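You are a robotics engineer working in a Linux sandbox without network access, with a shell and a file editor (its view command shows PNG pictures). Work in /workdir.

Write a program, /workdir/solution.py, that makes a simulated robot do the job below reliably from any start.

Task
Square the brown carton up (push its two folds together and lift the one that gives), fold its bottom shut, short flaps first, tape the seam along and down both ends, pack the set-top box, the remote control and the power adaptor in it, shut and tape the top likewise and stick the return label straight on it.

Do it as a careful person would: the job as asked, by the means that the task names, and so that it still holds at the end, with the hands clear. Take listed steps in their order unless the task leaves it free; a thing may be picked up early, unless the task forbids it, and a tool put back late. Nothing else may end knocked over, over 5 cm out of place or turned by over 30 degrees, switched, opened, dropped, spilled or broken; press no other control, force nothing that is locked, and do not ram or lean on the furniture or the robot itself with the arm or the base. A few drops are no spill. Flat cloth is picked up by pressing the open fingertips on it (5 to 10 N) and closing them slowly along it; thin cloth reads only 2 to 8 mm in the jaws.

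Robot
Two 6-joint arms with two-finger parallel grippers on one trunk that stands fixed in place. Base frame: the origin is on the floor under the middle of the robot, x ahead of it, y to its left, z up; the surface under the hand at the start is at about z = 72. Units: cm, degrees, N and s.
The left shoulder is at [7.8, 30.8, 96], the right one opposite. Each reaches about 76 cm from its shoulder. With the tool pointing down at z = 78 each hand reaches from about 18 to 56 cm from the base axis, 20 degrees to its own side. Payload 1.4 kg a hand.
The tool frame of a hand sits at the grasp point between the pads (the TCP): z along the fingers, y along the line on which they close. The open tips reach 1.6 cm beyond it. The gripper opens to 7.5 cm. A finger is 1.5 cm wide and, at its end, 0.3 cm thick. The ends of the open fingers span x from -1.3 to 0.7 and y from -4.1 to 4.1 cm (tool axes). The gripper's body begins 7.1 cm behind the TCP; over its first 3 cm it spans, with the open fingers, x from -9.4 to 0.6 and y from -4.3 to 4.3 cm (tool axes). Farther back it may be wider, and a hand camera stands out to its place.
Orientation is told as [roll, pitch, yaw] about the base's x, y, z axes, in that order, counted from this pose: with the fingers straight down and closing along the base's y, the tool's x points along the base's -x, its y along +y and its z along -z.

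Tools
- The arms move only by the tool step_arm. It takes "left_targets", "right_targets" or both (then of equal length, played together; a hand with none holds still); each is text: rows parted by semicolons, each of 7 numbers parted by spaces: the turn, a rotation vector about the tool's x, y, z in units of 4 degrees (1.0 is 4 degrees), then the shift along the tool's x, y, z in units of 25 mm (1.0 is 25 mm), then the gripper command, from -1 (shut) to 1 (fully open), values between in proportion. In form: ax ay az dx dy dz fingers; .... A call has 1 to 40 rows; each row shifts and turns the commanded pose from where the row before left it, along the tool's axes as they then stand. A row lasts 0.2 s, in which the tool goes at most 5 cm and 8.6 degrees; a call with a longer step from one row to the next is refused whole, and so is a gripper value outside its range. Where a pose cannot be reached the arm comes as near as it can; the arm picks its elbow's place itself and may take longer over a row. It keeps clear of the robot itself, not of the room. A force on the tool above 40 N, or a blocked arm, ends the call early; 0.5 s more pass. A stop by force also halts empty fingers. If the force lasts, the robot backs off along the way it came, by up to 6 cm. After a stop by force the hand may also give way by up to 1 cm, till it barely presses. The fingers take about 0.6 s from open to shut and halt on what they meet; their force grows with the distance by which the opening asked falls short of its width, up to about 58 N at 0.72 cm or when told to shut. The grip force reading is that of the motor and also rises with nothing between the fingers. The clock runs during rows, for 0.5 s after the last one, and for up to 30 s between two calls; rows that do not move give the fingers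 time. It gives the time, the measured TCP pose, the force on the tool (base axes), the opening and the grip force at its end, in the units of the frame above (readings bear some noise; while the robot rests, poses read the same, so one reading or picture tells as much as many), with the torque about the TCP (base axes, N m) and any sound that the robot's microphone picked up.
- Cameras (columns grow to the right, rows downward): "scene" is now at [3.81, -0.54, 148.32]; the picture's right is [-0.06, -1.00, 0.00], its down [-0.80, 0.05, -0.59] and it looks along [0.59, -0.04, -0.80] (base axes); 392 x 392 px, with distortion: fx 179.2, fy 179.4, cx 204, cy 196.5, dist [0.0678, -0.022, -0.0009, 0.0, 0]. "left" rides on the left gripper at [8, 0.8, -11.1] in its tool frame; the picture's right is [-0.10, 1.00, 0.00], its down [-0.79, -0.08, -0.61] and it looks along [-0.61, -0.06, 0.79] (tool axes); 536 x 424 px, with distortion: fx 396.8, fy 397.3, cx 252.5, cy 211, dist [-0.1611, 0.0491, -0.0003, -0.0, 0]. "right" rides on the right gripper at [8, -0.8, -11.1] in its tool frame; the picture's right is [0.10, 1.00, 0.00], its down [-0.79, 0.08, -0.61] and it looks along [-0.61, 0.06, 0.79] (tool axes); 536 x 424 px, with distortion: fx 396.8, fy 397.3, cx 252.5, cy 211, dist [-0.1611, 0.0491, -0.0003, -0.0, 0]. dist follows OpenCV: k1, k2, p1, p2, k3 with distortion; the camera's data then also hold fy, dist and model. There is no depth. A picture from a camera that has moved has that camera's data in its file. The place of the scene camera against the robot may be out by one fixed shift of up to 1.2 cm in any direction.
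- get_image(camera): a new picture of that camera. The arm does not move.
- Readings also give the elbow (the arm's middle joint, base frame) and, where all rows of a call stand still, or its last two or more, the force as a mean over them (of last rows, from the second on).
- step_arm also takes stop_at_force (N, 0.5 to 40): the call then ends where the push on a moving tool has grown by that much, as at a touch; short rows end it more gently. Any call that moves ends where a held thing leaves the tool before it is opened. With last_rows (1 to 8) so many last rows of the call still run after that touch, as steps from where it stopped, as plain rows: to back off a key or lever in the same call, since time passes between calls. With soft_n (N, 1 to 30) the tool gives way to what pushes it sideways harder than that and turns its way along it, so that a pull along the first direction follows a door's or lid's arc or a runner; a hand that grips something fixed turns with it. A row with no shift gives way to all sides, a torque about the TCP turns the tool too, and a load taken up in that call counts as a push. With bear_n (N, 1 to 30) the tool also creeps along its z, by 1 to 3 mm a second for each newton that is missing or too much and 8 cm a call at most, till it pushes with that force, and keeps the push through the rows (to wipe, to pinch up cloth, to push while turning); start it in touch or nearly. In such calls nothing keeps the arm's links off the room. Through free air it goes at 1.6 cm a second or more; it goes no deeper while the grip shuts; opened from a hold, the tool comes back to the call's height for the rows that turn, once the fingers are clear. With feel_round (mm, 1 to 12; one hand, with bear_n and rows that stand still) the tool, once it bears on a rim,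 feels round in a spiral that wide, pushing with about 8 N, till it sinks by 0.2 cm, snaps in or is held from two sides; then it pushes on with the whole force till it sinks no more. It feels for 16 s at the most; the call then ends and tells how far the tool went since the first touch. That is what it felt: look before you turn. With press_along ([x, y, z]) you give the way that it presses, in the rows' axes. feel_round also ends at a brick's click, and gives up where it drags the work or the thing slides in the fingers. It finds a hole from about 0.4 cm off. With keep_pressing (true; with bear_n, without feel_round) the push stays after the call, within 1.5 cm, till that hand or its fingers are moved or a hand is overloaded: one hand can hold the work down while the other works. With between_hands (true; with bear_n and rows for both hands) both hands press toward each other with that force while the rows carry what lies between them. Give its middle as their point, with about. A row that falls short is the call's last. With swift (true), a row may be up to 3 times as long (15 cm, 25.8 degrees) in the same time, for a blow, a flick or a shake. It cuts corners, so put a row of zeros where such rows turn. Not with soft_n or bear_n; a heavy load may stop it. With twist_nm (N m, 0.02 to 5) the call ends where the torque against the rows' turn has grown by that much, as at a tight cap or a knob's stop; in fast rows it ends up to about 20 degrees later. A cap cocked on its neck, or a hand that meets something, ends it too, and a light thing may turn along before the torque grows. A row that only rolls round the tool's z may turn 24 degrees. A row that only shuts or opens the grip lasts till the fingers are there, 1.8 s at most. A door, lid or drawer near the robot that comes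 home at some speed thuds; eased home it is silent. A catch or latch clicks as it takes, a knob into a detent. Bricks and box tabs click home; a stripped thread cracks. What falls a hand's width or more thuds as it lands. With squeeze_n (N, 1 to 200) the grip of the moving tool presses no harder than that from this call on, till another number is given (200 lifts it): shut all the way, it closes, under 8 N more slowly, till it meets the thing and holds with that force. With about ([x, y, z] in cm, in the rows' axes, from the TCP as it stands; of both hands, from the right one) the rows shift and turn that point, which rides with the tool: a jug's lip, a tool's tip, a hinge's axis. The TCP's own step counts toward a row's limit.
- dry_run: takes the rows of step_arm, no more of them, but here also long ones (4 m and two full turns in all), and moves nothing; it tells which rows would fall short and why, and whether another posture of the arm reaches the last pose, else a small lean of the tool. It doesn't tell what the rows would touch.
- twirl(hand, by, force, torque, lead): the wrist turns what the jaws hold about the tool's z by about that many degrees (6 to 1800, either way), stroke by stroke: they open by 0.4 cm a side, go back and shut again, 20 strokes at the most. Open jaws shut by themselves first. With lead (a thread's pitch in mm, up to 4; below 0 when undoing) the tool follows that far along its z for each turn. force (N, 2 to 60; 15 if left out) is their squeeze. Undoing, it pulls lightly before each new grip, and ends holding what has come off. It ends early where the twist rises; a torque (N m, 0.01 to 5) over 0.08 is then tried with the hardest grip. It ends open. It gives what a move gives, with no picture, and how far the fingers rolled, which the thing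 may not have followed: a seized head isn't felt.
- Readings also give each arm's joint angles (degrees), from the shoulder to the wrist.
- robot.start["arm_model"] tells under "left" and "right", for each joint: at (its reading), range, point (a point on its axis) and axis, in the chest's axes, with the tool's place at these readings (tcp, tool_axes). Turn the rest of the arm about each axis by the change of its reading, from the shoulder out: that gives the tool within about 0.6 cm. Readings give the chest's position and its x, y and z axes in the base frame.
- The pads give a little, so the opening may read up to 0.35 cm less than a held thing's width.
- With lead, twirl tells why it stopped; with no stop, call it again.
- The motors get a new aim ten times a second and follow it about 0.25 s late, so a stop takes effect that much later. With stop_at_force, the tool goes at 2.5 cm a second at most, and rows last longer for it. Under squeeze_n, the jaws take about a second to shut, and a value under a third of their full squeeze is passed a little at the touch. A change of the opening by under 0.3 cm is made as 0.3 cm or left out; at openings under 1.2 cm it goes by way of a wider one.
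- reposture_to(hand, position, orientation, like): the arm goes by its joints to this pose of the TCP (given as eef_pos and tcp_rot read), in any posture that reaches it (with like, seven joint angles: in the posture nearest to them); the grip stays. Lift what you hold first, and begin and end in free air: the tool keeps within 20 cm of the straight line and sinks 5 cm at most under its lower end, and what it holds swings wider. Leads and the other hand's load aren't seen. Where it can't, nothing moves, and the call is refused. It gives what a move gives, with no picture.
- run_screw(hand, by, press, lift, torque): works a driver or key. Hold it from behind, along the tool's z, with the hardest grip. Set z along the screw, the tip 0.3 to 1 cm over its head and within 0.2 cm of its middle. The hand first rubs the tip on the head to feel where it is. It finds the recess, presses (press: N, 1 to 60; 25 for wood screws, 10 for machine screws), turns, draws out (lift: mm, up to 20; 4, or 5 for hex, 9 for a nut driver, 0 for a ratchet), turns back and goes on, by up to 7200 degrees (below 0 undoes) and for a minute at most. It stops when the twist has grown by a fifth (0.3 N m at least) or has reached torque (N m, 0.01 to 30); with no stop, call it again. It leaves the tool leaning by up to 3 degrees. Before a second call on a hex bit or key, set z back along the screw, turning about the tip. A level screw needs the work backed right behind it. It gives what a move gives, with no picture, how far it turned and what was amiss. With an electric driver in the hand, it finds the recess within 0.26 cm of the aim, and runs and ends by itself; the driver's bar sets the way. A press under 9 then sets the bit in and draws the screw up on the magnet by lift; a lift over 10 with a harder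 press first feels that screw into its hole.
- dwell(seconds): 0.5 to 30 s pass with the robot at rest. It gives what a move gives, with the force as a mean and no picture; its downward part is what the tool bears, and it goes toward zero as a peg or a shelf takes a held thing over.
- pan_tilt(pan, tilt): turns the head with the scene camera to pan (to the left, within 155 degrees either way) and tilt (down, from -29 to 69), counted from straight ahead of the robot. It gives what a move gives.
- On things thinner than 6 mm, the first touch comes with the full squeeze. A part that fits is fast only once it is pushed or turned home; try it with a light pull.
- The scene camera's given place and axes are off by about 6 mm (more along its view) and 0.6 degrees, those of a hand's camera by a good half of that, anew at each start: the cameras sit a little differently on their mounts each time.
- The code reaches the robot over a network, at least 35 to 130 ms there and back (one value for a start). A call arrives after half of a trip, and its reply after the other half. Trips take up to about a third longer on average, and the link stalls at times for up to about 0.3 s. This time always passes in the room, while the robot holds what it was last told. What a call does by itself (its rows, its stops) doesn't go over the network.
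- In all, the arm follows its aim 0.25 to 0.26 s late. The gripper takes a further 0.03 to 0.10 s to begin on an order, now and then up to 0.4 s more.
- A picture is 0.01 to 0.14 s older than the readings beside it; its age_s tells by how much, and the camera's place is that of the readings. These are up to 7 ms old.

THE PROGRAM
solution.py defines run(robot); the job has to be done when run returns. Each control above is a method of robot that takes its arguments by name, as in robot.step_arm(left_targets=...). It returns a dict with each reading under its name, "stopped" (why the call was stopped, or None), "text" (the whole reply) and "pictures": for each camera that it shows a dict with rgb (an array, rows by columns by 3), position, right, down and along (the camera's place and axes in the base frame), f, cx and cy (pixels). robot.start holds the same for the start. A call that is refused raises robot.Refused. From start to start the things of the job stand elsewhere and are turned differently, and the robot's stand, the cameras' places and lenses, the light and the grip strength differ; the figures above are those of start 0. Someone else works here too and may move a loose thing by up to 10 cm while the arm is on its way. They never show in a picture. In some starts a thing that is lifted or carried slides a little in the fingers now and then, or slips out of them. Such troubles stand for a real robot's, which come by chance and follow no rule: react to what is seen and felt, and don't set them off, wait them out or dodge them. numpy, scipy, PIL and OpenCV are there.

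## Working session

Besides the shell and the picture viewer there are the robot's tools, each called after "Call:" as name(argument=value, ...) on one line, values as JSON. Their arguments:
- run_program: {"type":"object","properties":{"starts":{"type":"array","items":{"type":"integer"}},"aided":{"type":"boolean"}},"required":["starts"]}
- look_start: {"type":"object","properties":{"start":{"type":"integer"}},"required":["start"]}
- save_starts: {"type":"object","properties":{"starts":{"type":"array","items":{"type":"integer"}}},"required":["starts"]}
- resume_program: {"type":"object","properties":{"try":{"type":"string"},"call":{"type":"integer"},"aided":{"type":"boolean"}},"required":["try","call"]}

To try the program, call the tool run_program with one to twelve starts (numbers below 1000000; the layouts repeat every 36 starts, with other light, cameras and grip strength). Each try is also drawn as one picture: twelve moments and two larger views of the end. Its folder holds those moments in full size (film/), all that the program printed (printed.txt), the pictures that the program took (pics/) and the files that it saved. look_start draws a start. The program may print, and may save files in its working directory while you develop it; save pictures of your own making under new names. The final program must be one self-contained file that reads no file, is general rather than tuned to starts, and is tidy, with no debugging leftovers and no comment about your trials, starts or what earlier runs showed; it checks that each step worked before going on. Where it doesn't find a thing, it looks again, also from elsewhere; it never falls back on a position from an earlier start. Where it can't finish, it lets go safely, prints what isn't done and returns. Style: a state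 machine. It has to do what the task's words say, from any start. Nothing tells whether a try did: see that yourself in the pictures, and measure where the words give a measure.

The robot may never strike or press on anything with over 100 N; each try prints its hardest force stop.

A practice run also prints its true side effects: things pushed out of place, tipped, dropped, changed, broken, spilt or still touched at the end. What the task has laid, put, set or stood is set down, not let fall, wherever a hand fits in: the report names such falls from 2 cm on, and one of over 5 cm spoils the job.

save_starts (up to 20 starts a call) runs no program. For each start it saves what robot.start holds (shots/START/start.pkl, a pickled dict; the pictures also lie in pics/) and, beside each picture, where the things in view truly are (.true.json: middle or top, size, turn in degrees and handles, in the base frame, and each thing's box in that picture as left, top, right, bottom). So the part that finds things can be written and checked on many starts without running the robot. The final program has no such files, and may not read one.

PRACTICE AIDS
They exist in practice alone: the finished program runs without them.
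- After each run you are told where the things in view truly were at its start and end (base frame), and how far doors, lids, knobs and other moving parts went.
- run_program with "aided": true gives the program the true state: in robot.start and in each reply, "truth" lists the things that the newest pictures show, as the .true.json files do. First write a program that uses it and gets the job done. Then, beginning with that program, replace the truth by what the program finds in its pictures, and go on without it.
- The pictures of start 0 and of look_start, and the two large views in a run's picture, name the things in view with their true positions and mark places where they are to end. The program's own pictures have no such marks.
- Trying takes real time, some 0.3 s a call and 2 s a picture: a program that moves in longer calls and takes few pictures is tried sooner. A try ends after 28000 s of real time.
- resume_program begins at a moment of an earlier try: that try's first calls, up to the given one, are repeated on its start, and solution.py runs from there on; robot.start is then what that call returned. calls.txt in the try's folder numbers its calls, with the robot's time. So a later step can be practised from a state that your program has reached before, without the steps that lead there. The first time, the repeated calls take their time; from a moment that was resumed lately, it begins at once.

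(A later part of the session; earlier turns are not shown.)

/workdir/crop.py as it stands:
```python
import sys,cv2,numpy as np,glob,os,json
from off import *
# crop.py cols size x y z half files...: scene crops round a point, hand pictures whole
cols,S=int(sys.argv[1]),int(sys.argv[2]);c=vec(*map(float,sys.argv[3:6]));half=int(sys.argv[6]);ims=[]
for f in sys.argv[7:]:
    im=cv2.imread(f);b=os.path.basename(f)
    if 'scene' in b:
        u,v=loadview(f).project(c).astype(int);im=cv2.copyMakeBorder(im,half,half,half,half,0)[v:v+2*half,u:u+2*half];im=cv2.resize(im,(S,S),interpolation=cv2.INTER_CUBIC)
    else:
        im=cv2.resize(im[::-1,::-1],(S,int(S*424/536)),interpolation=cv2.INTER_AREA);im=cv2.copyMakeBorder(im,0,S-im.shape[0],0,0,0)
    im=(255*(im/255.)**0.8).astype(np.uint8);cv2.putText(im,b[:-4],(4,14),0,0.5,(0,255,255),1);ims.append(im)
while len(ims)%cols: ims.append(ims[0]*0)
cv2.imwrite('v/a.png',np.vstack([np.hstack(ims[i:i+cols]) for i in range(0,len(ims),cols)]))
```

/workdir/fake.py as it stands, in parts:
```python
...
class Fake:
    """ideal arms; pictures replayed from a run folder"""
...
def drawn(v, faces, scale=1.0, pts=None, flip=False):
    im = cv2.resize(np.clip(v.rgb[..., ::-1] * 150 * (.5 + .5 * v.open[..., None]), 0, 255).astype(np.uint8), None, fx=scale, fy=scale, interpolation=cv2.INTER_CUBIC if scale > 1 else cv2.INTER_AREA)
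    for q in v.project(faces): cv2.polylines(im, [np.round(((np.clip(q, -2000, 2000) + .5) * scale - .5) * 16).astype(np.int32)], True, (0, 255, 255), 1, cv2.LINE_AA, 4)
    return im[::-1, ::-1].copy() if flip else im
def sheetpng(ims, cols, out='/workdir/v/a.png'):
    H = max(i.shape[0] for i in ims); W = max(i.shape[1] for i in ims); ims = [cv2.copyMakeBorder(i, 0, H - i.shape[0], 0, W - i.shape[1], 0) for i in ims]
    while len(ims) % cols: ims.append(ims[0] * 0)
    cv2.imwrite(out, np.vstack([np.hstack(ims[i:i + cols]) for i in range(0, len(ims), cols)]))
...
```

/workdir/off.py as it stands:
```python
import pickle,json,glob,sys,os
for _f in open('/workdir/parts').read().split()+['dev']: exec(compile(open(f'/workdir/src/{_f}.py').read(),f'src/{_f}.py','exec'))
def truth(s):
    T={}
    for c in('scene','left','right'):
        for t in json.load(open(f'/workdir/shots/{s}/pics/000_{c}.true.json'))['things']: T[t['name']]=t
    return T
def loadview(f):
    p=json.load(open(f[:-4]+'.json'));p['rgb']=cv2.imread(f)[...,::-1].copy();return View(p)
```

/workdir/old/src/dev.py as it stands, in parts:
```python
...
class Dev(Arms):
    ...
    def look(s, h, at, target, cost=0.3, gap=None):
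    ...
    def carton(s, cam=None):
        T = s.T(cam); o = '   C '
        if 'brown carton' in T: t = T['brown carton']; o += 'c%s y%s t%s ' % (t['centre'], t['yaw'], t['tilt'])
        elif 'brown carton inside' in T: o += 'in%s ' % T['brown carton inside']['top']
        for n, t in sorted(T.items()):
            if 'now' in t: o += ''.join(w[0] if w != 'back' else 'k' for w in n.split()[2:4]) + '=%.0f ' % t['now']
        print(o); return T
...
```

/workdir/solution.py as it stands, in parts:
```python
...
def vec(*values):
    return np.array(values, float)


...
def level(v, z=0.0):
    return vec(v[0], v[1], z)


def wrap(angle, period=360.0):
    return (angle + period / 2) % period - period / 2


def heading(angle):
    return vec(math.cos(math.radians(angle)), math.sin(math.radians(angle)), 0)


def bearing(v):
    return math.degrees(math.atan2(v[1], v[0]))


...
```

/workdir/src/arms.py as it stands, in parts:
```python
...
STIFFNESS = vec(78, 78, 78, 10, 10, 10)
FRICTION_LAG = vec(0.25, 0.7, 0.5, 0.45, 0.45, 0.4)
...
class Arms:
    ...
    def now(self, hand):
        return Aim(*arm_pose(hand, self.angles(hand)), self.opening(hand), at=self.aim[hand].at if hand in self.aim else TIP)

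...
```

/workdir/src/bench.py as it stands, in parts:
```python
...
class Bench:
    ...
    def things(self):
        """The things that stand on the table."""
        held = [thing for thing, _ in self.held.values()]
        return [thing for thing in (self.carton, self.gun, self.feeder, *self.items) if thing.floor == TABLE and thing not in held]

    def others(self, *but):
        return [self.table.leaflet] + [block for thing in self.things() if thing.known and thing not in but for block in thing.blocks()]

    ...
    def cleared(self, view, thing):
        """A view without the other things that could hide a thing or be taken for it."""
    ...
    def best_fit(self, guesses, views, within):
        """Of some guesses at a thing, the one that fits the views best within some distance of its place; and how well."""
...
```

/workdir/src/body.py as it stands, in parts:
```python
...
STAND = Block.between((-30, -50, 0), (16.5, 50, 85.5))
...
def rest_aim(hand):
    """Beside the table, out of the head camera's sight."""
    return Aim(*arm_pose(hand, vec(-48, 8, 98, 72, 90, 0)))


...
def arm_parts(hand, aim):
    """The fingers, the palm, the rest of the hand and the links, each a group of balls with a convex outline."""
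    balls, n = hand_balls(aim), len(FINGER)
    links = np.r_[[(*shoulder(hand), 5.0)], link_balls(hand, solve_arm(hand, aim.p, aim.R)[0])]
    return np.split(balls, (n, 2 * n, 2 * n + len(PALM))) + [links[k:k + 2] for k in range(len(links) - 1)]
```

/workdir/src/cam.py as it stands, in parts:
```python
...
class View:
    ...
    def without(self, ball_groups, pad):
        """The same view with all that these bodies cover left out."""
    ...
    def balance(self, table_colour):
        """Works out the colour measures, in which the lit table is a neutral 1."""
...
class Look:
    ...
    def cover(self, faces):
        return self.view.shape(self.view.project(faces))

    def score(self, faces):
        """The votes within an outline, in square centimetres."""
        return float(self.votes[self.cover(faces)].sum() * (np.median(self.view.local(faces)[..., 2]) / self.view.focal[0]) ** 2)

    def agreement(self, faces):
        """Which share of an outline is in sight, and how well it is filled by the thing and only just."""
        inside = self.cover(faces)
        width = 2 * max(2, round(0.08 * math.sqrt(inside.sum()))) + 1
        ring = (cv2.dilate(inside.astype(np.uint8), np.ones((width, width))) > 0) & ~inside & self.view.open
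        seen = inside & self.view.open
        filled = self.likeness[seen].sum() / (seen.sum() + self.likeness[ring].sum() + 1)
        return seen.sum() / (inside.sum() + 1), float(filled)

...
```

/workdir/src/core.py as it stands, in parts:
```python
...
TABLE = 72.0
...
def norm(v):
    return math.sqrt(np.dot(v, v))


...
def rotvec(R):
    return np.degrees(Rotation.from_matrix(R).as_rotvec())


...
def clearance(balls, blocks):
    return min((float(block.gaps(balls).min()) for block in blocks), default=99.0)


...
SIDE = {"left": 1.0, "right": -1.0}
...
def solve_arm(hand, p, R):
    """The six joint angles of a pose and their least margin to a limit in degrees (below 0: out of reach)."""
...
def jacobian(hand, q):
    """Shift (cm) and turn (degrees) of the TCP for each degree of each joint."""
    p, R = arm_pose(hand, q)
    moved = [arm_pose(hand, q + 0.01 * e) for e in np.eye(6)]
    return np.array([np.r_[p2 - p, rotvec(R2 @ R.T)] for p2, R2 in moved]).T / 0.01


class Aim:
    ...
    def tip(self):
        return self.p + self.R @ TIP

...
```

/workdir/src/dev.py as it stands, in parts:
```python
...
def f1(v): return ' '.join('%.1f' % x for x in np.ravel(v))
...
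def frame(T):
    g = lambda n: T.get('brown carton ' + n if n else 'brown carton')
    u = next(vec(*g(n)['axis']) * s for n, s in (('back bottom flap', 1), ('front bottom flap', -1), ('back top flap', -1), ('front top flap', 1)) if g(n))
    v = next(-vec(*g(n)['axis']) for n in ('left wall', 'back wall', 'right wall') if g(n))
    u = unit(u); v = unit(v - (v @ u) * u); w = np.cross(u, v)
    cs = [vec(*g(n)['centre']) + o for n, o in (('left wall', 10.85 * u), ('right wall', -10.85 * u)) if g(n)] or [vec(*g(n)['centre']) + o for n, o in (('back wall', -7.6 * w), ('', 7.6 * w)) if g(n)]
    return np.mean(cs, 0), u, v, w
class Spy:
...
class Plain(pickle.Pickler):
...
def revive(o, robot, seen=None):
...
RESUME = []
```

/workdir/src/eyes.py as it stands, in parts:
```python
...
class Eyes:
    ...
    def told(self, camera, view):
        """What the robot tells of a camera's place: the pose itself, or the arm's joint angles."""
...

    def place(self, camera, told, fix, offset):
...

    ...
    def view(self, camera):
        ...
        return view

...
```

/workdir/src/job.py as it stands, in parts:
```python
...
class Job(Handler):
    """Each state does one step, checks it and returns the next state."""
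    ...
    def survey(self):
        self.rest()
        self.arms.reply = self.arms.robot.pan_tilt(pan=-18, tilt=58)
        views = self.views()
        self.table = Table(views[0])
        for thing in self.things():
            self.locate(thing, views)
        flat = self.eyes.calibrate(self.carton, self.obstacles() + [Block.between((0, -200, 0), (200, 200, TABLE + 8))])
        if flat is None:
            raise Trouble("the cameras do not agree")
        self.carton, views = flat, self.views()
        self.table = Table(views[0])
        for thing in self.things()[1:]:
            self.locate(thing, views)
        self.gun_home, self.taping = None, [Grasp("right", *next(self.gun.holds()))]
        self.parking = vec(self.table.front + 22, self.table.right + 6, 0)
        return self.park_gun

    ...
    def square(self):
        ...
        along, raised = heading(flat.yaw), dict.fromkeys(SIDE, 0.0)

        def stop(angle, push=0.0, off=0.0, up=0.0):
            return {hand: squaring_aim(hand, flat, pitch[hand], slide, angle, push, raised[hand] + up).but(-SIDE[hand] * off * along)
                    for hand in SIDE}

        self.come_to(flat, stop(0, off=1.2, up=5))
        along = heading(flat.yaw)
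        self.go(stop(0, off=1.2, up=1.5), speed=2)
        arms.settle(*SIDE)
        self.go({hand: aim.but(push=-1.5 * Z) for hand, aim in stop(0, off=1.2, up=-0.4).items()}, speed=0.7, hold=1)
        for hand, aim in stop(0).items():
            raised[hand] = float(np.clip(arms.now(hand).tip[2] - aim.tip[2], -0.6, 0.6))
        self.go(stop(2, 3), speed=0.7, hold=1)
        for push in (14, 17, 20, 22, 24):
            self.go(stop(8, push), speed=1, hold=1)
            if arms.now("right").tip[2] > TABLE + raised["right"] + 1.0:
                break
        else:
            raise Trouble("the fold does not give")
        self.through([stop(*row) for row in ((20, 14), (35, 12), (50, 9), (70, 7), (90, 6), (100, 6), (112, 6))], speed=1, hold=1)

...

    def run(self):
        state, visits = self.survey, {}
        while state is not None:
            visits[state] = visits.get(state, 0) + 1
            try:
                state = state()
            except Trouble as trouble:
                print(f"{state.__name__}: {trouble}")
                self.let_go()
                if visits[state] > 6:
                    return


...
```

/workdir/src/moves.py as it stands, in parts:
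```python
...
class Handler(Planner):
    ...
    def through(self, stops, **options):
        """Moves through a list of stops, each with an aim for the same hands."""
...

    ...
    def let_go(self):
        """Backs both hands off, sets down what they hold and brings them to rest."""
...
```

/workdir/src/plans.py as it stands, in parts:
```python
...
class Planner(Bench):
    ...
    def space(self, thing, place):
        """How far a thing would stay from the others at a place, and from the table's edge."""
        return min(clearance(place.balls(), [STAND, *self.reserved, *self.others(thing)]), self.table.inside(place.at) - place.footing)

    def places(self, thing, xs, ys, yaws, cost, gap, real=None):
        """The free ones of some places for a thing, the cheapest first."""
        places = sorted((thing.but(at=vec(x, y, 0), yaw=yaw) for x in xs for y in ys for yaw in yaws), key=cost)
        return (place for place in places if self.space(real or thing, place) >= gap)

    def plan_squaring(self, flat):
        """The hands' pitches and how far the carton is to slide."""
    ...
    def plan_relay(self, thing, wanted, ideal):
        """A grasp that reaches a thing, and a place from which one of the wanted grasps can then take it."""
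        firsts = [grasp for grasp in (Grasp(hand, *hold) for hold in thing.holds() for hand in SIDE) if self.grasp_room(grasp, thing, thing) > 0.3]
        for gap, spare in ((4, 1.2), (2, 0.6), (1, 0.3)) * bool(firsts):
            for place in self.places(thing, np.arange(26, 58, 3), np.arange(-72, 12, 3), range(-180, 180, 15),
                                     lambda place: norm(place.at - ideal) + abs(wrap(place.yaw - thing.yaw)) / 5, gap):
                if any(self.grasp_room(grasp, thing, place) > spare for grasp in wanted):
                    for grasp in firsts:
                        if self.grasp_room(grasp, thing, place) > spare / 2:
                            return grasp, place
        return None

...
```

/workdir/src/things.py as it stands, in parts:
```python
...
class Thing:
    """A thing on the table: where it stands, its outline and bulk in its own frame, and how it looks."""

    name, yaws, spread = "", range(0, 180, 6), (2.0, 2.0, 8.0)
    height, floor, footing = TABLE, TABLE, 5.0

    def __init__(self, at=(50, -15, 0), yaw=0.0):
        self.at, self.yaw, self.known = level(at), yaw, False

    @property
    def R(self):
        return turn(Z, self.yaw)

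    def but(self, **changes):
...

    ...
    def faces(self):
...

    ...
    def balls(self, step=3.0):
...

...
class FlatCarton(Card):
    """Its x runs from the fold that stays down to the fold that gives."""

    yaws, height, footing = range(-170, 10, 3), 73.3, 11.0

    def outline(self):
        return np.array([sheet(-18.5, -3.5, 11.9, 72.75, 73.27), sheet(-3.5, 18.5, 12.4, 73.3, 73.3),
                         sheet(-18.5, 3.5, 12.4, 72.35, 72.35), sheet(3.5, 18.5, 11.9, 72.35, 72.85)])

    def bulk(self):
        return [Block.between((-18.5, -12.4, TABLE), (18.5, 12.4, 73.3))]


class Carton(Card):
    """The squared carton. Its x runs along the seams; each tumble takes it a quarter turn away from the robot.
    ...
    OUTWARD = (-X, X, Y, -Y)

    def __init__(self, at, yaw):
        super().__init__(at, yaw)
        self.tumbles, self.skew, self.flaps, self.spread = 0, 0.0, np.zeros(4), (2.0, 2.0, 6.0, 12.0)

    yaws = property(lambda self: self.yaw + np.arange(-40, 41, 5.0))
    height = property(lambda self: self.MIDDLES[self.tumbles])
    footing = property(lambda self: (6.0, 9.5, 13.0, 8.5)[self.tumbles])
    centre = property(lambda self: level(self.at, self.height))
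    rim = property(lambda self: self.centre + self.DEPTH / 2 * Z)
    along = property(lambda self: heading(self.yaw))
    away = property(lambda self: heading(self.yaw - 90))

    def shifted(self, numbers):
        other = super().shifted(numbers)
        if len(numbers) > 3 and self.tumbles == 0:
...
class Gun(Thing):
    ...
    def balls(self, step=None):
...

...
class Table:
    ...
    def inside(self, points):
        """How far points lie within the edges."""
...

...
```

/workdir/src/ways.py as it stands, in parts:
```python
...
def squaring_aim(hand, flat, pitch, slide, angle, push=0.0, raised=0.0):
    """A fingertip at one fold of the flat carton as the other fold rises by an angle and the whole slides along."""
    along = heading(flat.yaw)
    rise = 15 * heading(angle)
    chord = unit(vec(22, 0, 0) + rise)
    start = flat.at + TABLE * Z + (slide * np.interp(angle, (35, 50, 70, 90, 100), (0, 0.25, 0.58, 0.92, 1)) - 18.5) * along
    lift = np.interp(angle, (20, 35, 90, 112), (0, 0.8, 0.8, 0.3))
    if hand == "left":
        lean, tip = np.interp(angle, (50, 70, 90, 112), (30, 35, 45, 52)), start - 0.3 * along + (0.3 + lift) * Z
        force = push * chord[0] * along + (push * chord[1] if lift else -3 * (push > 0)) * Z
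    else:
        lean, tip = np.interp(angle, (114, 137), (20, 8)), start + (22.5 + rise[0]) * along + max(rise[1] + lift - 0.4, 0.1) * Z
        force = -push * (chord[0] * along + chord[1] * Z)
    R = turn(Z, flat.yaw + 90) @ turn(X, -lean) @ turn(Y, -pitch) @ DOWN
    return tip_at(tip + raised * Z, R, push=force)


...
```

```bash
cd /workdir; cat >> src/dev.py <<'E'
STOP_AT = None
class Dev(Job):
    def say(s, *a): print(*a, flush=True)
    def true_carton(s):
        T = s.arms.robot.T
        try: c, u, v, w = frame(T)
        except Exception: return '?'
        g = lambda n: T.get('brown carton ' + n, {}).get('now')
        sk = g('left wall') if g('left wall') is not None else 180 - (g('back wall') or 999)
        if isinstance(s.carton, FlatCarton):
            t = T['brown carton inside']; return 'flat e[%s %.1f] w%.0f' % (f1((s.carton.at - vec(*t['top']) - 4.2 * heading(t['yaw'] + 90) - 7.5 * heading(t['yaw']) - s.gauge)[:2]), s.carton.yaw - t['yaw'], sk)
        end = 'bottom' if s.carton.tumbles < 2 else 'top'
        fl = ','.join('-' if g(f'{n} {end} flap') is None else '%.0f' % g(f'{n} {end} flap') for n in ('left', 'right', 'front', 'back'))
        return 'T%d @%.0f,%.0f,%.0f e[%s %.1f] w%.0f/%.0f f%s' % (s.carton.tumbles, *s.carton.at[:2], s.carton.yaw, f1(s.carton.centre - c - s.gauge), wrap(s.carton.yaw - bearing(u), 180), sk, 90 + s.carton.skew, fl)
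    def step(s, state):
        name = state.__name__; n = s.arms.robot.n
        b = io.BytesIO(); Plain(b).dump((s, name)); open('mark_%d.pkl' % n, 'wb').write(zlib.compress(b.getvalue()))
        s.count[name] = s.count.get(name, 0) + 1
        if STOP_AT in (name, (name, s.count[name])): return None
        try: return super().step(state)
        finally:
            if name == 'survey' and 'brown carton inside' in s.arms.robot.T:
                t = s.arms.robot.T['brown carton inside']; s.gauge = level(s.carton.at - vec(*t['top']) - 4.2 * heading(t['yaw'] + 90) - 7.5 * heading(t['yaw'])); s.say('gauge', f1(s.gauge[:2]))
            elif s.arms.robot.T: s.say('%d %s:' % (n, name), s.true_carton())
            else: s.say('%d %s' % (n, name), end='; ')
def run(robot):
    spy = Spy(robot)
    for t, n, blob in RESUME:
        if abs(robot.start['t'] - t) < 0.3 or len(RESUME) == 1:
            spy.n = n; job, name = revive(pickle.loads(zlib.decompress(base64.b64decode(blob))), spy); job.arms.reply = robot.start; job.count = {}
            return job.run(getattr(job, name))
    job = Dev(spy); job.gauge = np.zeros(3); job.count = {}
    job.run(job.survey)
E
python - <<'E'
s=open('/workdir/src/job.py').read()
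a=s.index('    def run(self):')
s=s[:a]+'''    def step(self, state):
        try:
            return state()
        except Trouble as trouble:
            print(f"{state.__name__}: {trouble}")
            self.let_go()
            return state

    def run(self, state):
        visits = {}
        while state is not None and visits.get(state, 0) < 7:
            visits[state] = visits.get(state, 0) + 1
            state = self.step(state)


def run(robot):
    job = Job(robot)
    job.run(job.survey)
'''
open('/workdir/src/job.py','w').write(s)
E
cat > mk.sh <<'E'
#!/bin/bash
# mk.sh 'python lines' [runs/DIR:call ...]
(for f in $(cat parts) dev; do cat src/$f.py; done; [ -f ex/cur.py ] && cat ex/cur.py; echo "$1") > solution.py; shift
for m in "$@"; do d=$(ls -d runs/${m%%:*}); n=${m##*:}; echo "RESUME.append((0, $n, '$(base64 -w0 $d/mark_$n.pkl)'))" >> solution.py; done
python -c "import ast;ast.parse(open('solution.py').read())"
E
./mk.sh "STOP_AT='fold_long'"; head -5 runs/040_start0/calls.txt
```

```text
1 2.6 s step_arm
2 3.9 s pan_tilt
3 3.9 s get_image
4 4.5 s get_image
5 10.6 s step_arm
```

Call:
run_program(starts=[14,4], aided=true)

```text
start 14: the program crashed; ended at 143 s after 82 calls; force stops 0; side effects: none; picture: runs/041_start14/film.png
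truly, at the start (base frame, cm): brown carton middle [41.0, -13.4, 72.2], turned -88.0 degrees; set-top box middle [30.5, 11.8, 73.4], turned 117.0 degrees; brown carton inside top [36.8, -13.5, 79.8], turned -88.0 degrees; remote control middle [44.9, 20.1, 73.0], turned 17.0 degrees; power adaptor middle [47.5, 6.9, 73.5], turned 150.0 degrees; return label middle [62.3, 10.9, 79.5], turned -73.0 degrees; brown carton front bottom flap middle [32.3, -13.7, 72.2], turned to 0.0 degrees (shut 90.0, open 0.0); brown carton left bottom flap middle [32.6, -10.2, 72.8], turned to 0.0 degrees (shut 90.0, open 0.0); brown carton left wall middle [40.8, -9.9, 72.8], turned to 2.0 degrees (shut 90.0, open 0.0); brown carton back bottom flap middle [32.9, -28.7, 73.1], turned to 0.0 degrees (shut 90.0, open 0.0); brown carton back wall middle [41.6, -28.4, 73.1], turned to 178.0 degrees (shut 90.0, open 0.0); brown carton front top flap middle [49.6, -13.0, 72.2], turned to 0.0 degrees (shut 90.0, open 0.0); brown carton left top flap middle [49.1, -9.5, 72.8], turned to 0.0 degrees (shut 90.0, open 0.0); brown carton back top flap middle [50.2, -28.0, 73.1], turned to 0.0 degrees (shut 90.0, open 0.0); blue tape gun middle [51.7, -46.1, 74.9], turned -2.0 degrees; label feeder middle [65.4, 11.8, 75.7], turned -73.0 degrees
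truly, at the end (base frame, cm): brown carton middle [41.0, -21.7, 72.2], turned -88.0 degrees; set-top box middle [30.5, 11.8, 73.4], turned 117.0 degrees; remote control middle [44.9, 20.1, 73.0], turned 17.0 degrees; power adaptor middle [47.5, 6.9, 73.5], turned 150.0 degrees; return label middle [62.3, 10.9, 79.5], turned -73.0 degrees; brown carton right bottom flap middle [33.1, -32.9, 79.9], turned to -0.0 degrees (shut 90.0, open 0.0); blue tape gun middle [39.4, -50.0, 74.9], turned 11.0 degrees; brown carton right wall middle [41.3, -32.6, 79.9], turned to 91.8 degrees (shut 90.0, open 0.0); brown carton back bottom flap middle [32.3, -21.5, 87.5], turned to 0.0 degrees (shut 90.0, open 0.0); brown carton back wall middle [41.0, -21.2, 87.5], turned to 88.2 degrees (shut 90.0, open 0.0); brown carton front bottom flap middle [32.4, -22.0, 72.2], turned to 1.0 degrees (shut 90.0, open 0.0); brown carton back top flap middle [49.6, -20.9, 87.5], turned to 0.0 degrees (shut 90.0, open 0.0)
truly, parts that move: brown carton front bottom flap turns from 90 (shut) to 0 (open) degrees: 0 at the start, 0 to 1 on the way, 1 at the end; brown carton left bottom flap turns from 90 (shut) to 0 (open) degrees: 0 at the start, 0 to 0 on the way, -0 at the end; brown carton left wall turns from 90 (shut) to 0 (open) degrees: 2 at the start, 2 to 134.8 on the way, 91.8 at the end; brown carton back bottom flap turns from 90 (shut) to 0 (open) degrees: 0 at the start, 0 to 0 on the way, 0 at the end; brown carton back wall turns from 90 (shut) to 0 (open) degrees: 178 at the start, 45.2 to 178 on the way, 88.2 at the end; brown carton front top flap turns from 90 (shut) to 0 (open) degrees: 0 at the start, 0 to 0 on the way, 0 at the end; brown carton left top flap turns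 from 90 (shut) to 0 (open) degrees: 0 at the start, 0 to 0 on the way, -0 at the end; brown carton back top flap turns from 90 (shut) to 0 (open) degrees: 0 at the start, 0 to 0 on the way, 0 at the end
gauge -0.7 -0.2
40 park_gun: flat e[-0.0 0.1 0.0] w2
58 make_room: flat e[-0.0 0.2 0.2] w2
square: the carton has fallen flat again
Traceback (most recent call last):
  File "solution.py", line 1992, in run
    job.run(job.survey)
    ~~~~~~~^^^^^^^^^^^^
  File "solution.py", line 1911, in run
    state = self.step(state)
  File "solution.py", line 1983, in step
    elif s.arms.robot.T: s.say('%d %s:' % (n, name), s.true_carton())
                                                     ~~~~~~~~~~~~~^^
  File "solution.py", line 1970, in true_carton
    t = T['brown carton inside']; return 'flat e[%s %.1f] w%.0f' % (f1((s.carton.at - vec(*t['top']) - 4.2 * heading(t['yaw'] + 90) - 7.5 * heading(t['yaw']) - s.gauge)[:2]), s.carton.yaw - t['yaw'], sk)
        ~^^^^^^^^^^^^^^^^^^^^^^^
KeyError: 'brown carton inside'

start 4: the program crashed; ended at 305 s after 177 calls; force stops 5, the hardest at 43 N; side effects: none; picture: runs/041_start4/film.png
truly, at the start (base frame, cm): brown carton middle [49.0, -8.7, 72.2], turned -90.0 degrees; set-top box middle [35.7, 9.8, 73.4], turned -129.0 degrees; brown carton inside top [44.8, -8.7, 79.8], turned -90.0 degrees; remote control middle [52.6, 22.4, 73.0], turned 11.0 degrees; power adaptor middle [46.5, 7.4, 73.5], turned -59.0 degrees; return label middle [63.8, 12.8, 79.5], turned -90.0 degrees; brown carton front bottom flap middle [40.4, -8.7, 72.2], turned to 0.0 degrees (shut 90.0, open 0.0); brown carton left bottom flap middle [40.8, -5.2, 72.8], turned to 0.0 degrees (shut 90.0, open 0.0); brown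 carton back bottom flap middle [40.4, -23.7, 73.1], turned to 0.0 degrees (shut 90.0, open 0.0); brown carton left wall middle [49.0, -5.2, 72.8], turned to 2.0 degrees (shut 90.0, open 0.0); brown carton back wall middle [49.0, -23.7, 73.1], turned to 178.0 degrees (shut 90.0, open 0.0); brown carton front top flap middle [57.6, -8.7, 72.2], turned to 0.0 degrees (shut 90.0, open 0.0); brown carton left top flap middle [57.2, -5.2, 72.8], turned to 0.0 degrees (shut 90.0, open 0.0); brown carton back top flap middle [57.6, -23.7, 73.1], turned to 0.0 degrees (shut 90.0, open 0.0); blue tape gun middle [53.4, -46.8, 74.9], turned 10.0 degrees; label feeder middle [67.1, 12.8, 75.7], turned -90.0 degrees
truly, at the end (base frame, cm): brown carton middle [48.3, -24.4, 72.2], turned -89.0 degrees; set-top box middle [35.7, 9.8, 73.4], turned -129.0 degrees; remote control middle [52.6, 22.4, 73.0], turned 11.0 degrees; power adaptor middle [46.5, 7.4, 73.5], turned -59.0 degrees; return label middle [63.8, 12.8, 79.5], turned -90.0 degrees; brown carton right bottom flap middle [40.3, -35.4, 79.9], turned to -0.1 degrees (shut 90.0, open 0.0); brown carton back bottom flap middle [39.6, -23.9, 87.5], turned to 0.5 degrees (shut 90.0, open 0.0); brown carton right wall middle [48.5, -35.2, 79.9], turned to 92.4 degrees (shut 90.0, open 0.0); brown carton back wall middle [48.3, -23.7, 87.5], turned to 87.6 degrees (shut 90.0, open 0.0); blue tape gun middle [52.9, -50.2, 74.9], turned 21.0 degrees; brown carton front bottom flap middle [39.6, -24.6, 72.2], turned to 0.6 degrees (shut 90.0, open 0.0); brown carton right top flap middle [56.8, -35.1, 79.9], turned to -0.1 degrees (shut 90.0, open 0.0); brown carton back top flap middle [56.9, -23.5, 87.5], turned to 0.5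 degrees (shut 90.0, open 0.0); brown carton left bottom flap middle [39.8, -13.0, 79.9], turned to -0.3 degrees (shut 90.0, open 0.0)
truly, parts that move: brown carton front bottom flap turns from 90 (shut) to 0 (open) degrees: 0 at the start, 0 to 0.9 on the way, 0.6 at the end; brown carton left bottom flap turns from 90 (shut) to 0 (open) degrees: 0 at the start, -0.5 to 0.4 on the way, -0.3 at the end; brown carton back bottom flap turns from 90 (shut) to 0 (open) degrees: 0 at the start, 0 to 0.5 on the way, 0.5 at the end; brown carton left wall turns from 90 (shut) to 0 (open) degrees: 2 at the start, 2 to 135 on the way, 92.4 at the end; brown carton back wall turns from 90 (shut) to 0 (open) degrees: 178 at the start, 45 to 178 on the way, 87.6 at the end; brown carton front top flap turns from 90 (shut) to 0 (open) degrees: 0 at the start, -0.2 to 0.4 on the way, 0.4 at the end; brown carton left top flap turns from 90 (shut) to 0 (open) degrees: 0 at the start, 0 to 0.4 on the way, 0.3 at the end; brown carton back top flap turns from 90 (shut) to 0 (open) degrees: 0 at the start, 0 to 0.7 on the way, 0.5 at the end
gauge -0.9 -0.5
40 park_gun: flat e[0.0 -0.2 -0.6] w2
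60 make_room: flat e[-1.6 -1.4 0.0] w2
70 make_room: flat e[0.2 0.1 -0.1] w2
STOP 82 stopped in row 3 (left hand): the force on the tool passed its limit at 40 N (the readings are from after the stop); the commanded pose is now the measured one
square: an arm was stopped
72 square: flat e[0.1 -0.8 0.1] w2
STOP 99 stopped in row 19 (left hand): the force on the tool passed its limit at 40 N (the readings are from after the stop); the commanded pose is now the measured one
square: an arm was stopped
85 square: flat e[-0.4 0.7 0.2] w2
STOP 115 stopped in row 16 (left hand): the force on the tool passed its limit at 40 N (the readings are from after the stop); the commanded pose is now the measured one
square: an arm was stopped
102 square: flat e[-0.2 1.7 0.1] w2
STOP 127 stopped in row 3 (left hand): the force on the tool passed its limit at 40 N (the readings are from after the stop); the commanded pose is now the measured one
square: an arm was stopped
118 square: flat e[0.0 -0.8 -0.9] w2
STOP 141 stopped in row 23 (left hand): the force on the tool passed its limit at 43 N (the readings are from after the stop); the commanded pose is now the measured one
square: an arm was stopped
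130 square: flat e[-1.5 2.7 2.3] w2
square: the carton has been moved
144 square: flat e[0.3 -0.6 0.8] w2
square: the carton has fallen flat again
Traceback (most recent call last):
  File "solution.py", line 1992, in run
    job.run(job.survey)
    ~~~~~~~^^^^^^^^^^^^
  File "solution.py", line 1911, in run
    state = self.step(state)
  File "solution.py", line 1983, in step
    elif s.arms.robot.T: s.say('%d %s:' % (n, name), s.true_carton())
                                                     ~~~~~~~~~~~~~^^
  File "solution.py", line 1970, in true_carton
    t = T['brown carton inside']; return 'flat e[%s %.1f] w%.0f' % (f1((s.carton.at - vec(*t['top']) - 4.2 * heading(t['yaw'] + 90) - 7.5 * heading(t['yaw']) - s.gauge)[:2]), s.carton.yaw - t['yaw'], sk)
        ~^^^^^^^^^^^^^^^^^^^^^^^
KeyError: 'brown carton inside'
```

```bash
cd /workdir; ls runs/041_start14 runs/041_start14/pics | tr '\n' ' '; sed -n 72,100p runs/041_start4/calls.txt | tr '\n' ';'; rm -f v/a.png; python - <<'E'
from fake import *
def loadmark(run,n):
    job,name=revive(pickle.loads(zlib.decompress(open(f'runs/{run}/mark_{n}.pkl','rb').read())),Fake(0)); return job
for r,n in(('041_start14',58),('041_start4',60)):
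    j=loadmark(r,n); print(j.gun.at,j.gun.yaw,j.gun_home.at,j.gun_home.yaw,j.table.front,j.table.right)
E
python crop.py 3 420 42 -25 78 60 $(ls runs/041_start14/pics/0[4-8]*.png | sed -n '2,3p;6,8p;$p')
```

```text
runs/041_start14: calls.txt film film.png mark_0.pkl mark_40.pkl mark_58.pkl mark_60.pkl pics printed.txt solution.py  runs/041_start14/pics: 000_left.json 000_left.png 000_right.json 000_right.png 000_scene.json 000_scene.png 004_scene.json 004_scene.png 005_scene.json 005_scene.png 008_left.json 008_left.png 010_left.json 010_left.png 012_left.json 012_left.png 015_left.json 015_left.png 017_left.json 017_left.png 019_left.json 019_left.png 022_left.json 022_left.png 024_left.json 024_left.png 028_right.json 028_right.png 031_right.json 031_right.png 033_right.json 033_right.png 035_right.json 035_right.png 038_right.json 038_right.png 040_right.json 040_right.png 043_right.json 043_right.png 045_right.json 045_right.png 047_scene.json 047_scene.png 048_scene.json 048_scene.png 049_scene.json 049_scene.png 054_scene.json 054_scene.png 055_right.json 055_right.png 072_scene.json 072_scene.png 077_scene.json 077_scene.png 078_left.json 078_left.png 079_right.json 079_right.png 096_scene.json 096_scene.png 72 113.4 s get_image;73 118.6 s step_arm;74 118.7 s get_image;75 118.8 s get_image;76 118.8 s get_image;77 121.7 s step_arm;78 122.5 s step_arm;79 123.3 s step_arm;80 124.7 s step_arm;81 125.8 s step_arm;82 126.8 s step_arm;83 128.4 s step_arm;84 130.0 s step_arm;85 134.3 s step_arm;86 138.8 s step_arm;87 139.5 s step_arm;88 140.3 s step_arm;89 141.1 s step_arm;90 141.2 s get_image;91 141.3 s get_image;92 141.3 s get_image;93 143.8 s step_arm;94 144.6 s step_arm;95 145.4 s step_arm;96 146.7 s step_arm;97 147.9 s step_arm;98 149.5 s step_arm;99 153.8 s step_arm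;100 155.4 s step_arm;[ 38. -51.   0.] 15 [ 50.82 -46.48   0.  ] -3.8386944744435794 24.0 -61.0
[ 50. -51.   0.] 30 [ 52.21 -47.47   0.  ] 9.740227294003857 29.200000000000003 -61.400000000000006
```

View /workdir/v/a.png

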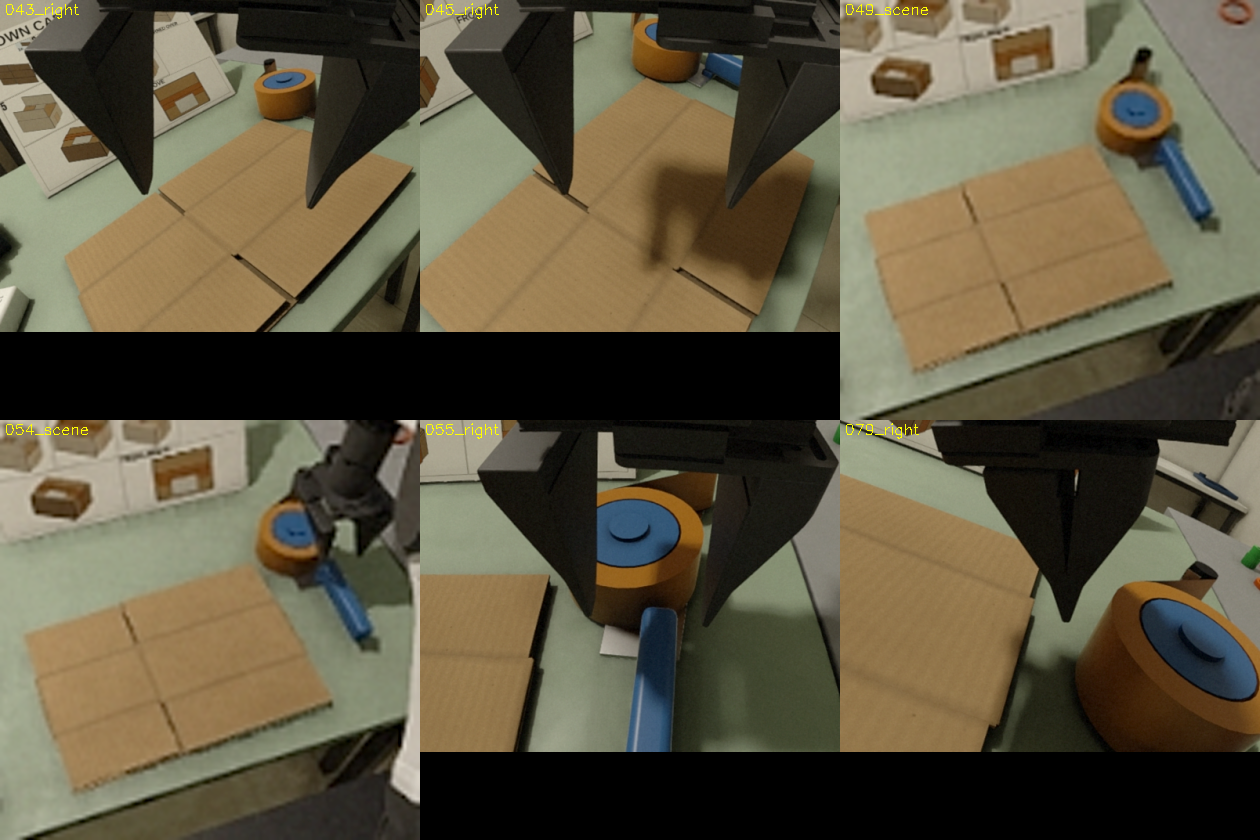

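```bash
cd /workdir; cat >> fake.py <<'E'
def loadmark(run, n):
    f = glob.glob(f'/workdir/runs/{run}/mark_{n}.pkl')[0]
    return revive(pickle.loads(zlib.decompress(open(f, 'rb').read())), Fake(0))[0]
def runview(job, f, rest=True):
    """a picture of a run as the program saw it (arms at rest masked)"""
    cam = f.split('_')[-1][:-4]; v = loadview(f); E = job.eyes
    v.at, v.R = E.place(cam, E.told(cam, v), E.fix[cam], job.arms.offset.get(cam))
    if cam == 'scene' and rest: v = v.without(sum((arm_parts(h, rest_aim(h)) for h in SIDE), []), .9)
    v.balance(E.colour[cam]); return v
E
python - <<'E'
s=open('src/dev.py').read()
s=s.replace("STOP_AT = None","STOP_AT = None; TRACE = ()")
s=s.replace("    def step(s, state):\n        name = state.__name__; n = s.arms.robot.n\n","""    def go(s, ways, **o):
        try: super().go(ways, **o)
        finally:
            if s.name in TRACE:
                last = {h: w[-1] if isinstance(w, list) else w for h, w in ways.items()}
                s.say(s.arms.robot.n, ' | '.join('%s z%.1f d[%s] P[%s] F[%s] r%.0f' % (h[0], s.arms.now(h).tip[2], f1(s.arms.now(h).p + s.arms.now(h).R @ a.at - a.point), ' '.join('%.0f' % x for x in a.push), ' '.join('%.0f' % x for x in s.arms.reply[h + '_force']), norm(rotvec(s.arms.now(h).R @ a.R.T))) for h, a in last.items()))
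    def step(s, state):
        s.name = name = state.__name__; n = s.arms.robot.n
""")
s=s.replace("            t = T['brown carton inside']; return","            if 'brown carton inside' not in T: return 'flat? w%.0f' % sk\n            t = T['brown carton inside']; return")
open('src/dev.py','w').write(s)
E
rm -f v/a.png; python - <<'E'
from fake import *
j=loadmark('041_start14',60); v=runview(j,'runs/041_start14/pics/096_scene.png'); flat=j.carton
sq=Carton(flat.at+2.5*heading(flat.yaw),flat.yaw+180).but(known=True); w=j.cleared(v,sq); ims=[]
for g in(sq,flat):
    t,q=j.best_fit([g],[w],14); l=g.look(w); print(t.at,t.yaw,q,l.score(t.faces()),getattr(t,'skew',0)); ims.append(drawn(w,t.faces(),3)[380:900,400:900])
ims.append(cv2.cvtColor(cv2.resize((l.likeness*255).astype(np.uint8),None,fx=3,fy=3),8)[380:900,400:900]); sheetpng(ims,3)
E
./mk.sh "STOP_AT=('square',2); TRACE=('square',)" 041_start4:72
```

```text
[ 40.35 -21.35   0.  ] 91.69588627304663 0.937260130679119 653.190574234694 1.1059380456008536
[ 46.28 -22.65   0.  ] 1.3203468809826973 0.8348155016964857 709.5793583965751 0
```

View /workdir/v/a.png

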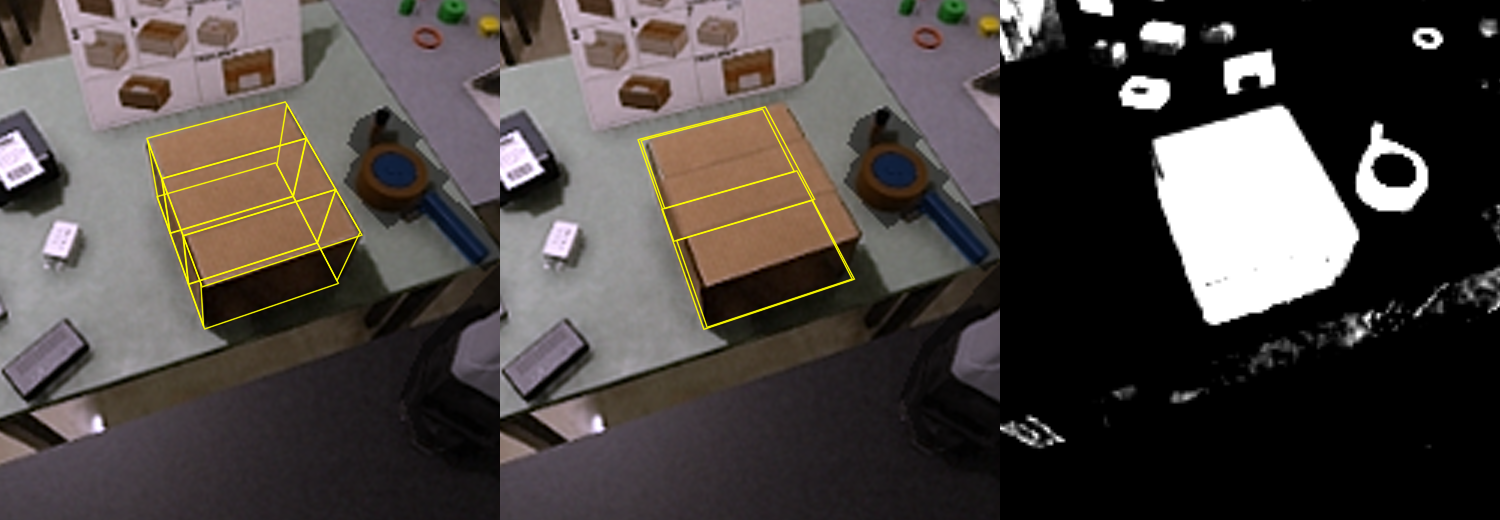

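Call:
resume_program(try="041_start4", call=72, aided=true)

```text
start 4: the program ran to its end; ended at 166 s after 22 calls; force stops 0; side effects: none; picture: runs/042_start4/film.png
truly, at the start (base frame, cm): brown carton middle [49.0, -8.7, 72.2], turned -90.0 degrees; set-top box middle [35.7, 9.8, 73.4], turned -129.0 degrees; brown carton inside top [44.8, -8.7, 79.8], turned -90.0 degrees; remote control middle [52.6, 22.4, 73.0], turned 11.0 degrees; power adaptor middle [46.5, 7.4, 73.5], turned -59.0 degrees; return label middle [63.8, 12.8, 79.5], turned -90.0 degrees; brown carton front bottom flap middle [40.4, -8.7, 72.2], turned to 0.0 degrees (shut 90.0, open 0.0); brown carton left bottom flap middle [40.8, -5.2, 72.8], turned to 0.0 degrees (shut 90.0, open 0.0); brown carton back bottom flap middle [40.4, -23.7, 73.1], turned to 0.0 degrees (shut 90.0, open 0.0); brown carton left wall middle [49.0, -5.2, 72.8], turned to 2.0 degrees (shut 90.0, open 0.0); brown carton back wall middle [49.0, -23.7, 73.1], turned to 178.0 degrees (shut 90.0, open 0.0); brown carton front top flap middle [57.6, -8.7, 72.2], turned to 0.0 degrees (shut 90.0, open 0.0); brown carton left top flap middle [57.2, -5.2, 72.8], turned to 0.0 degrees (shut 90.0, open 0.0); brown carton back top flap middle [57.6, -23.7, 73.1], turned to 0.0 degrees (shut 90.0, open 0.0); blue tape gun middle [53.4, -46.8, 74.9], turned 10.0 degrees; label feeder middle [67.1, 12.8, 75.7], turned -90.0 degrees
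truly, at the end (base frame, cm): brown carton middle [46.7, -24.0, 72.2], turned -81.0 degrees; set-top box middle [35.7, 9.8, 73.4], turned -129.0 degrees; remote control middle [52.6, 22.4, 73.0], turned 11.0 degrees; power adaptor middle [46.5, 7.4, 73.5], turned -59.0 degrees; return label middle [63.8, 12.8, 79.5], turned -90.0 degrees; brown carton right bottom flap middle [40.2, -36.0, 79.9], turned to 0.0 degrees (shut 90.0, open 0.0); brown carton back bottom flap middle [38.0, -24.7, 87.5], turned to 0.0 degrees (shut 90.0, open 0.0); brown carton right wall middle [48.3, -34.7, 79.9], turned to 92.4 degrees (shut 90.0, open 0.0); brown carton back wall middle [46.6, -23.3, 87.5], turned to 87.6 degrees (shut 90.0, open 0.0); blue tape gun middle [51.9, -49.4, 74.9], turned 27.0 degrees; brown carton front bottom flap middle [38.1, -25.3, 72.2], turned to 0.1 degrees (shut 90.0, open 0.0); brown carton left bottom flap middle [36.7, -13.9, 79.9], turned to -0.0 degrees (shut 90.0, open 0.0); brown carton back top flap middle [55.1, -22.0, 87.5], turned to 0.0 degrees (shut 90.0, open 0.0)
truly, parts that move: brown carton front bottom flap turns from 90 (shut) to 0 (open) degrees: 0 at the start, 0 to 0.1 on the way, 0.1 at the end; brown carton left bottom flap turns from 90 (shut) to 0 (open) degrees: 0 at the start, 0 to 0 on the way, -0 at the end; brown carton back bottom flap turns from 90 (shut) to 0 (open) degrees: 0 at the start, 0 to 0 on the way, 0 at the end; brown carton left wall turns from 90 (shut) to 0 (open) degrees: 2 at the start, 2 to 135 on the way, 92.4 at the end; brown carton back wall turns from 90 (shut) to 0 (open) degrees: 178 at the start, 45 to 178 on the way, 87.6 at the end; brown carton front top flap turns from 90 (shut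) to 0 (open) degrees: 0 at the start, 0 to 0 on the way, 0 at the end; brown carton left top flap turns from 90 (shut) to 0 (open) degrees: 0 at the start, 0 to 0 on the way, -0 at the end; brown carton back top flap turns from 90 (shut) to 0 (open) degrees: 0 at the start, 0 to 0 on the way, 0 at the end
77 l z73.7 d[-0.1 -0.2 -0.1] P[0 0 0] F[1 -0 3] r0 | r z73.5 d[-0.1 -0.0 -0.1] P[-0 0 -0] F[-1 -1 2] r0
79 l z72.0 d[-0.4 0.3 0.1] P[-0 -0 -2] F[-3 3 8] r1 | r z72.2 d[-0.4 -0.0 0.5] P[-0 -0 -2] F[-2 0 5] r1
80 l z72.0 d[-0.8 1.1 -0.0] P[0 -3 -3] F[-6 12 13] r3 | r z72.3 d[-0.3 0.2 0.1] P[-0 3 -0] F[3 -2 0] r1
81 l z72.2 d[-0.7 0.5 0.2] P[2 -14 -3] F[-8 21 10] r2 | r z73.0 d[-0.5 1.1 -0.7] P[-2 14 -1] F[3 -13 -2] r2
82 l z72.3 d[-0.6 0.4 0.3] P[2 -17 -3] F[-8 23 10] r2 | r z73.1 d[-0.5 1.2 -0.7] P[-2 17 -1] F[3 -16 -2] r2
83 l z72.4 d[-0.6 0.3 0.4] P[3 -20 -3] F[-9 26 10] r1 | r z73.1 d[-0.5 1.3 -0.7] P[-3 20 -1] F[4 -18 -0] r2
84 l z76.1 d[0.7 -2.3 3.8] P[1 -5 4] F[-1 2 1] r8 | r z85.0 d[-0.2 1.0 -0.8] P[-1 5 -4] F[-2 -4 3] r2
85 r z85.0 d[-0.1 0.3 -0.6] P[-0 -0 -7] F[-1 -1 6] r1
86 l z76.1 d[0.1 0.0 -0.2] P[0 0 0] F[1 -1 -2] r0
87 r z83.1 d[0.2 -2.6 0.9] P[-0 -0 -6] F[5 -3 12] r6
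89 r z89.3 d[-0.0 -0.2 -0.1] P[0 0 0] F[-6 0 -2] r1
square: the carton has fallen flat again
72 square: flat? w92
```

```bash
cd /workdir; python - <<'E'
from fake import *
def fr(h,a):
    q,m=solve_arm(h,a.p,a.R); J=jacobian(h,q); J=np.r_[np.degrees(J[:3])*0.01,J[3:]]
    G=np.linalg.inv(J.T)[:3]*np.radians(FRICTION_LAG)*STIFFNESS
    return f1(q),'m%.0f'%m,'%.1f'%max(norm(G@s) for s in itertools.product((1,-1),repeat=6))
for n in(72,85,102,118,130):
    j=loadmark('041_start4',n); f=j.carton; p,sl,r=j.plan_squaring(f); print(n,f1(f.at),f.yaw,p,sl,r)
    if n in(72,85):
      for ang in(0,35,70,112): print('  ',ang,fr('left',squaring_aim('left',f,p['left'],sl,ang)))
E
ls runs/041_start4/film; cp runs/041_start4/film.png v/b.png; python -c "
import cv2;im=cv2.imread('/workdir/v/b.png');print(im.shape)"
```

```text
72 44.8 -20.6 0.0 -82.05099236148456 {'left': 20, 'right': 0} 10 1.2
   0 ('35.3 45.0 112.3 -12.3 83.8 50.6', 'm63', '6.6')
   35 ('35.3 43.6 112.4 -11.0 83.8 50.6', 'm63', '6.6')
   70 ('39.6 49.3 103.9 -12.5 83.6 56.2', 'm62', '7.0')
   112 ('39.8 57.8 105.0 -36.2 75.9 64.7', 'm52', '6.9')
85 44.8 -20.5 0.0 -81.89097334514562 {'left': 20, 'right': 0} 10 1.2
   0 ('35.3 44.8 112.6 -12.5 83.9 50.8', 'm62', '6.6')
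   35 ('35.3 43.4 112.7 -11.2 83.9 50.8', 'm62', '6.6')
   70 ('39.6 49.2 104.3 -12.7 83.7 56.4', 'm62', '6.9')
   112 ('39.8 57.7 105.4 -36.5 76.0 64.9', 'm52', '6.9')
102 44.7 -19.7 0.0 -82.83765347889442 {'left': 20, 'right': 0} 12 1.0198660618081623
118 45.2 -20.5 0.0 -82.91978975827182 {'left': 20, 'right': 10} 12 0.968466566573291
130 45.4 -22.2 0.0 -83.85473186393148 {'left': 20, 'right': 20} 10 1.2
00_0s.png
01_13s.png
02_44s.png
03_64s.png
04_77s.png
05_98s.png
06_113s.png
07_141s.png
08_180s.png
09_226s.png
10_258s.png
11_305s.png
(1000, 1280, 3)
```

```bash
cd /workdir; python - <<'E'
s=open('src/cam.py').read()
a=s.index('        """The votes within an outline, in square'); b=s.index('    def agreement')
s=s[:a]+'''        """The votes within an outline, weighted by the size of a pixel on the table."""
        return float(self.votes[self.cover(faces)].sum() * ((self.view.at[2] - TABLE) / self.view.focal[0]) ** 2)

'''+s[b:]
open('src/cam.py','w').write(s)
s=open('src/ways.py').read()
s=s.replace("lift = np.interp(angle, (20, 35, 90, 112), (0, 0.8, 0.8, 0.3))","lift = np.interp(angle, (8, 35, 90, 112), (0, 1.0, 0.8, 0.3))")
s=s.replace("force = push * chord[0] * along + (push * chord[1] if lift else -3 * (push > 0)) * Z","force = push * (chord[0] * along + chord[1] * (lift > 0) * Z)")
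open('src/ways.py','w').write(s)
s=open('src/job.py').read()
s=s.replace('''stop(0, off=1.2, up=-0.4).items()''','''stop(0, off=1.0, up=-0.3).items()''').replace("stop(0, off=1.2, up=1.5)","stop(0, off=1.0, up=1.5)")
s=s.replace('''aim.tip[2], -0.6, 0.6))
        self.go(stop(2, 3), speed=0.7, hold=1)''','''aim.tip[2], -0.8, 0.8)) + 0.15
        self.through([stop(0, off=1.0, up=0.4), stop(0, up=0.2), stop(2, 3)], speed=0.7, hold=1)''')
s=s.replace("self.table.right + 6, 0)","self.table.right, 0)")
open('src/job.py','w').write(s)
s=open('src/plans.py').read()
s=s.replace("return min(clearance(place.balls(), [STAND, *self.reserved, *self.others(thing)]), self.table.inside(place.at) - place.footing)",
"return clearance(place.balls(), [STAND, *self.reserved, *self.others(thing)])")
s=s.replace("would stay from the others at a place, and from the table's edge.","would stay from the others at a place.")
s=s.replace("if self.space(real or thing, place) >= gap)","if self.table.inside(place.at) > place.footing and self.space(real or thing, place) >= gap)")
s=s.replace("lambda place: norm(place.at - ideal) + abs(wrap(place.yaw - thing.yaw)) / 5","lambda place: norm((place.at - ideal) * (0.5, 1, 0)) + abs(wrap(place.yaw - thing.yaw)) / 8")
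s=s.replace("np.arange(-72, 12, 3)","np.arange(-72, 12, 2)")
open('src/plans.py','w').write(s)
s=open('src/things.py').read()
s=s.replace("TABLE, TABLE, 5.0","TABLE, TABLE, 6.0").replace("range(-170, 10, 3), 73.3, 11.0","range(-170, 10, 3), 73.3, 12.0").replace("(6.0, 9.5, 13.0, 8.5)","(7.0, 10.0, 14.0, 9.5)")
open('src/things.py','w').write(s)
E
./mk.sh "STOP_AT='tape'"
```

```text
(no output)
```

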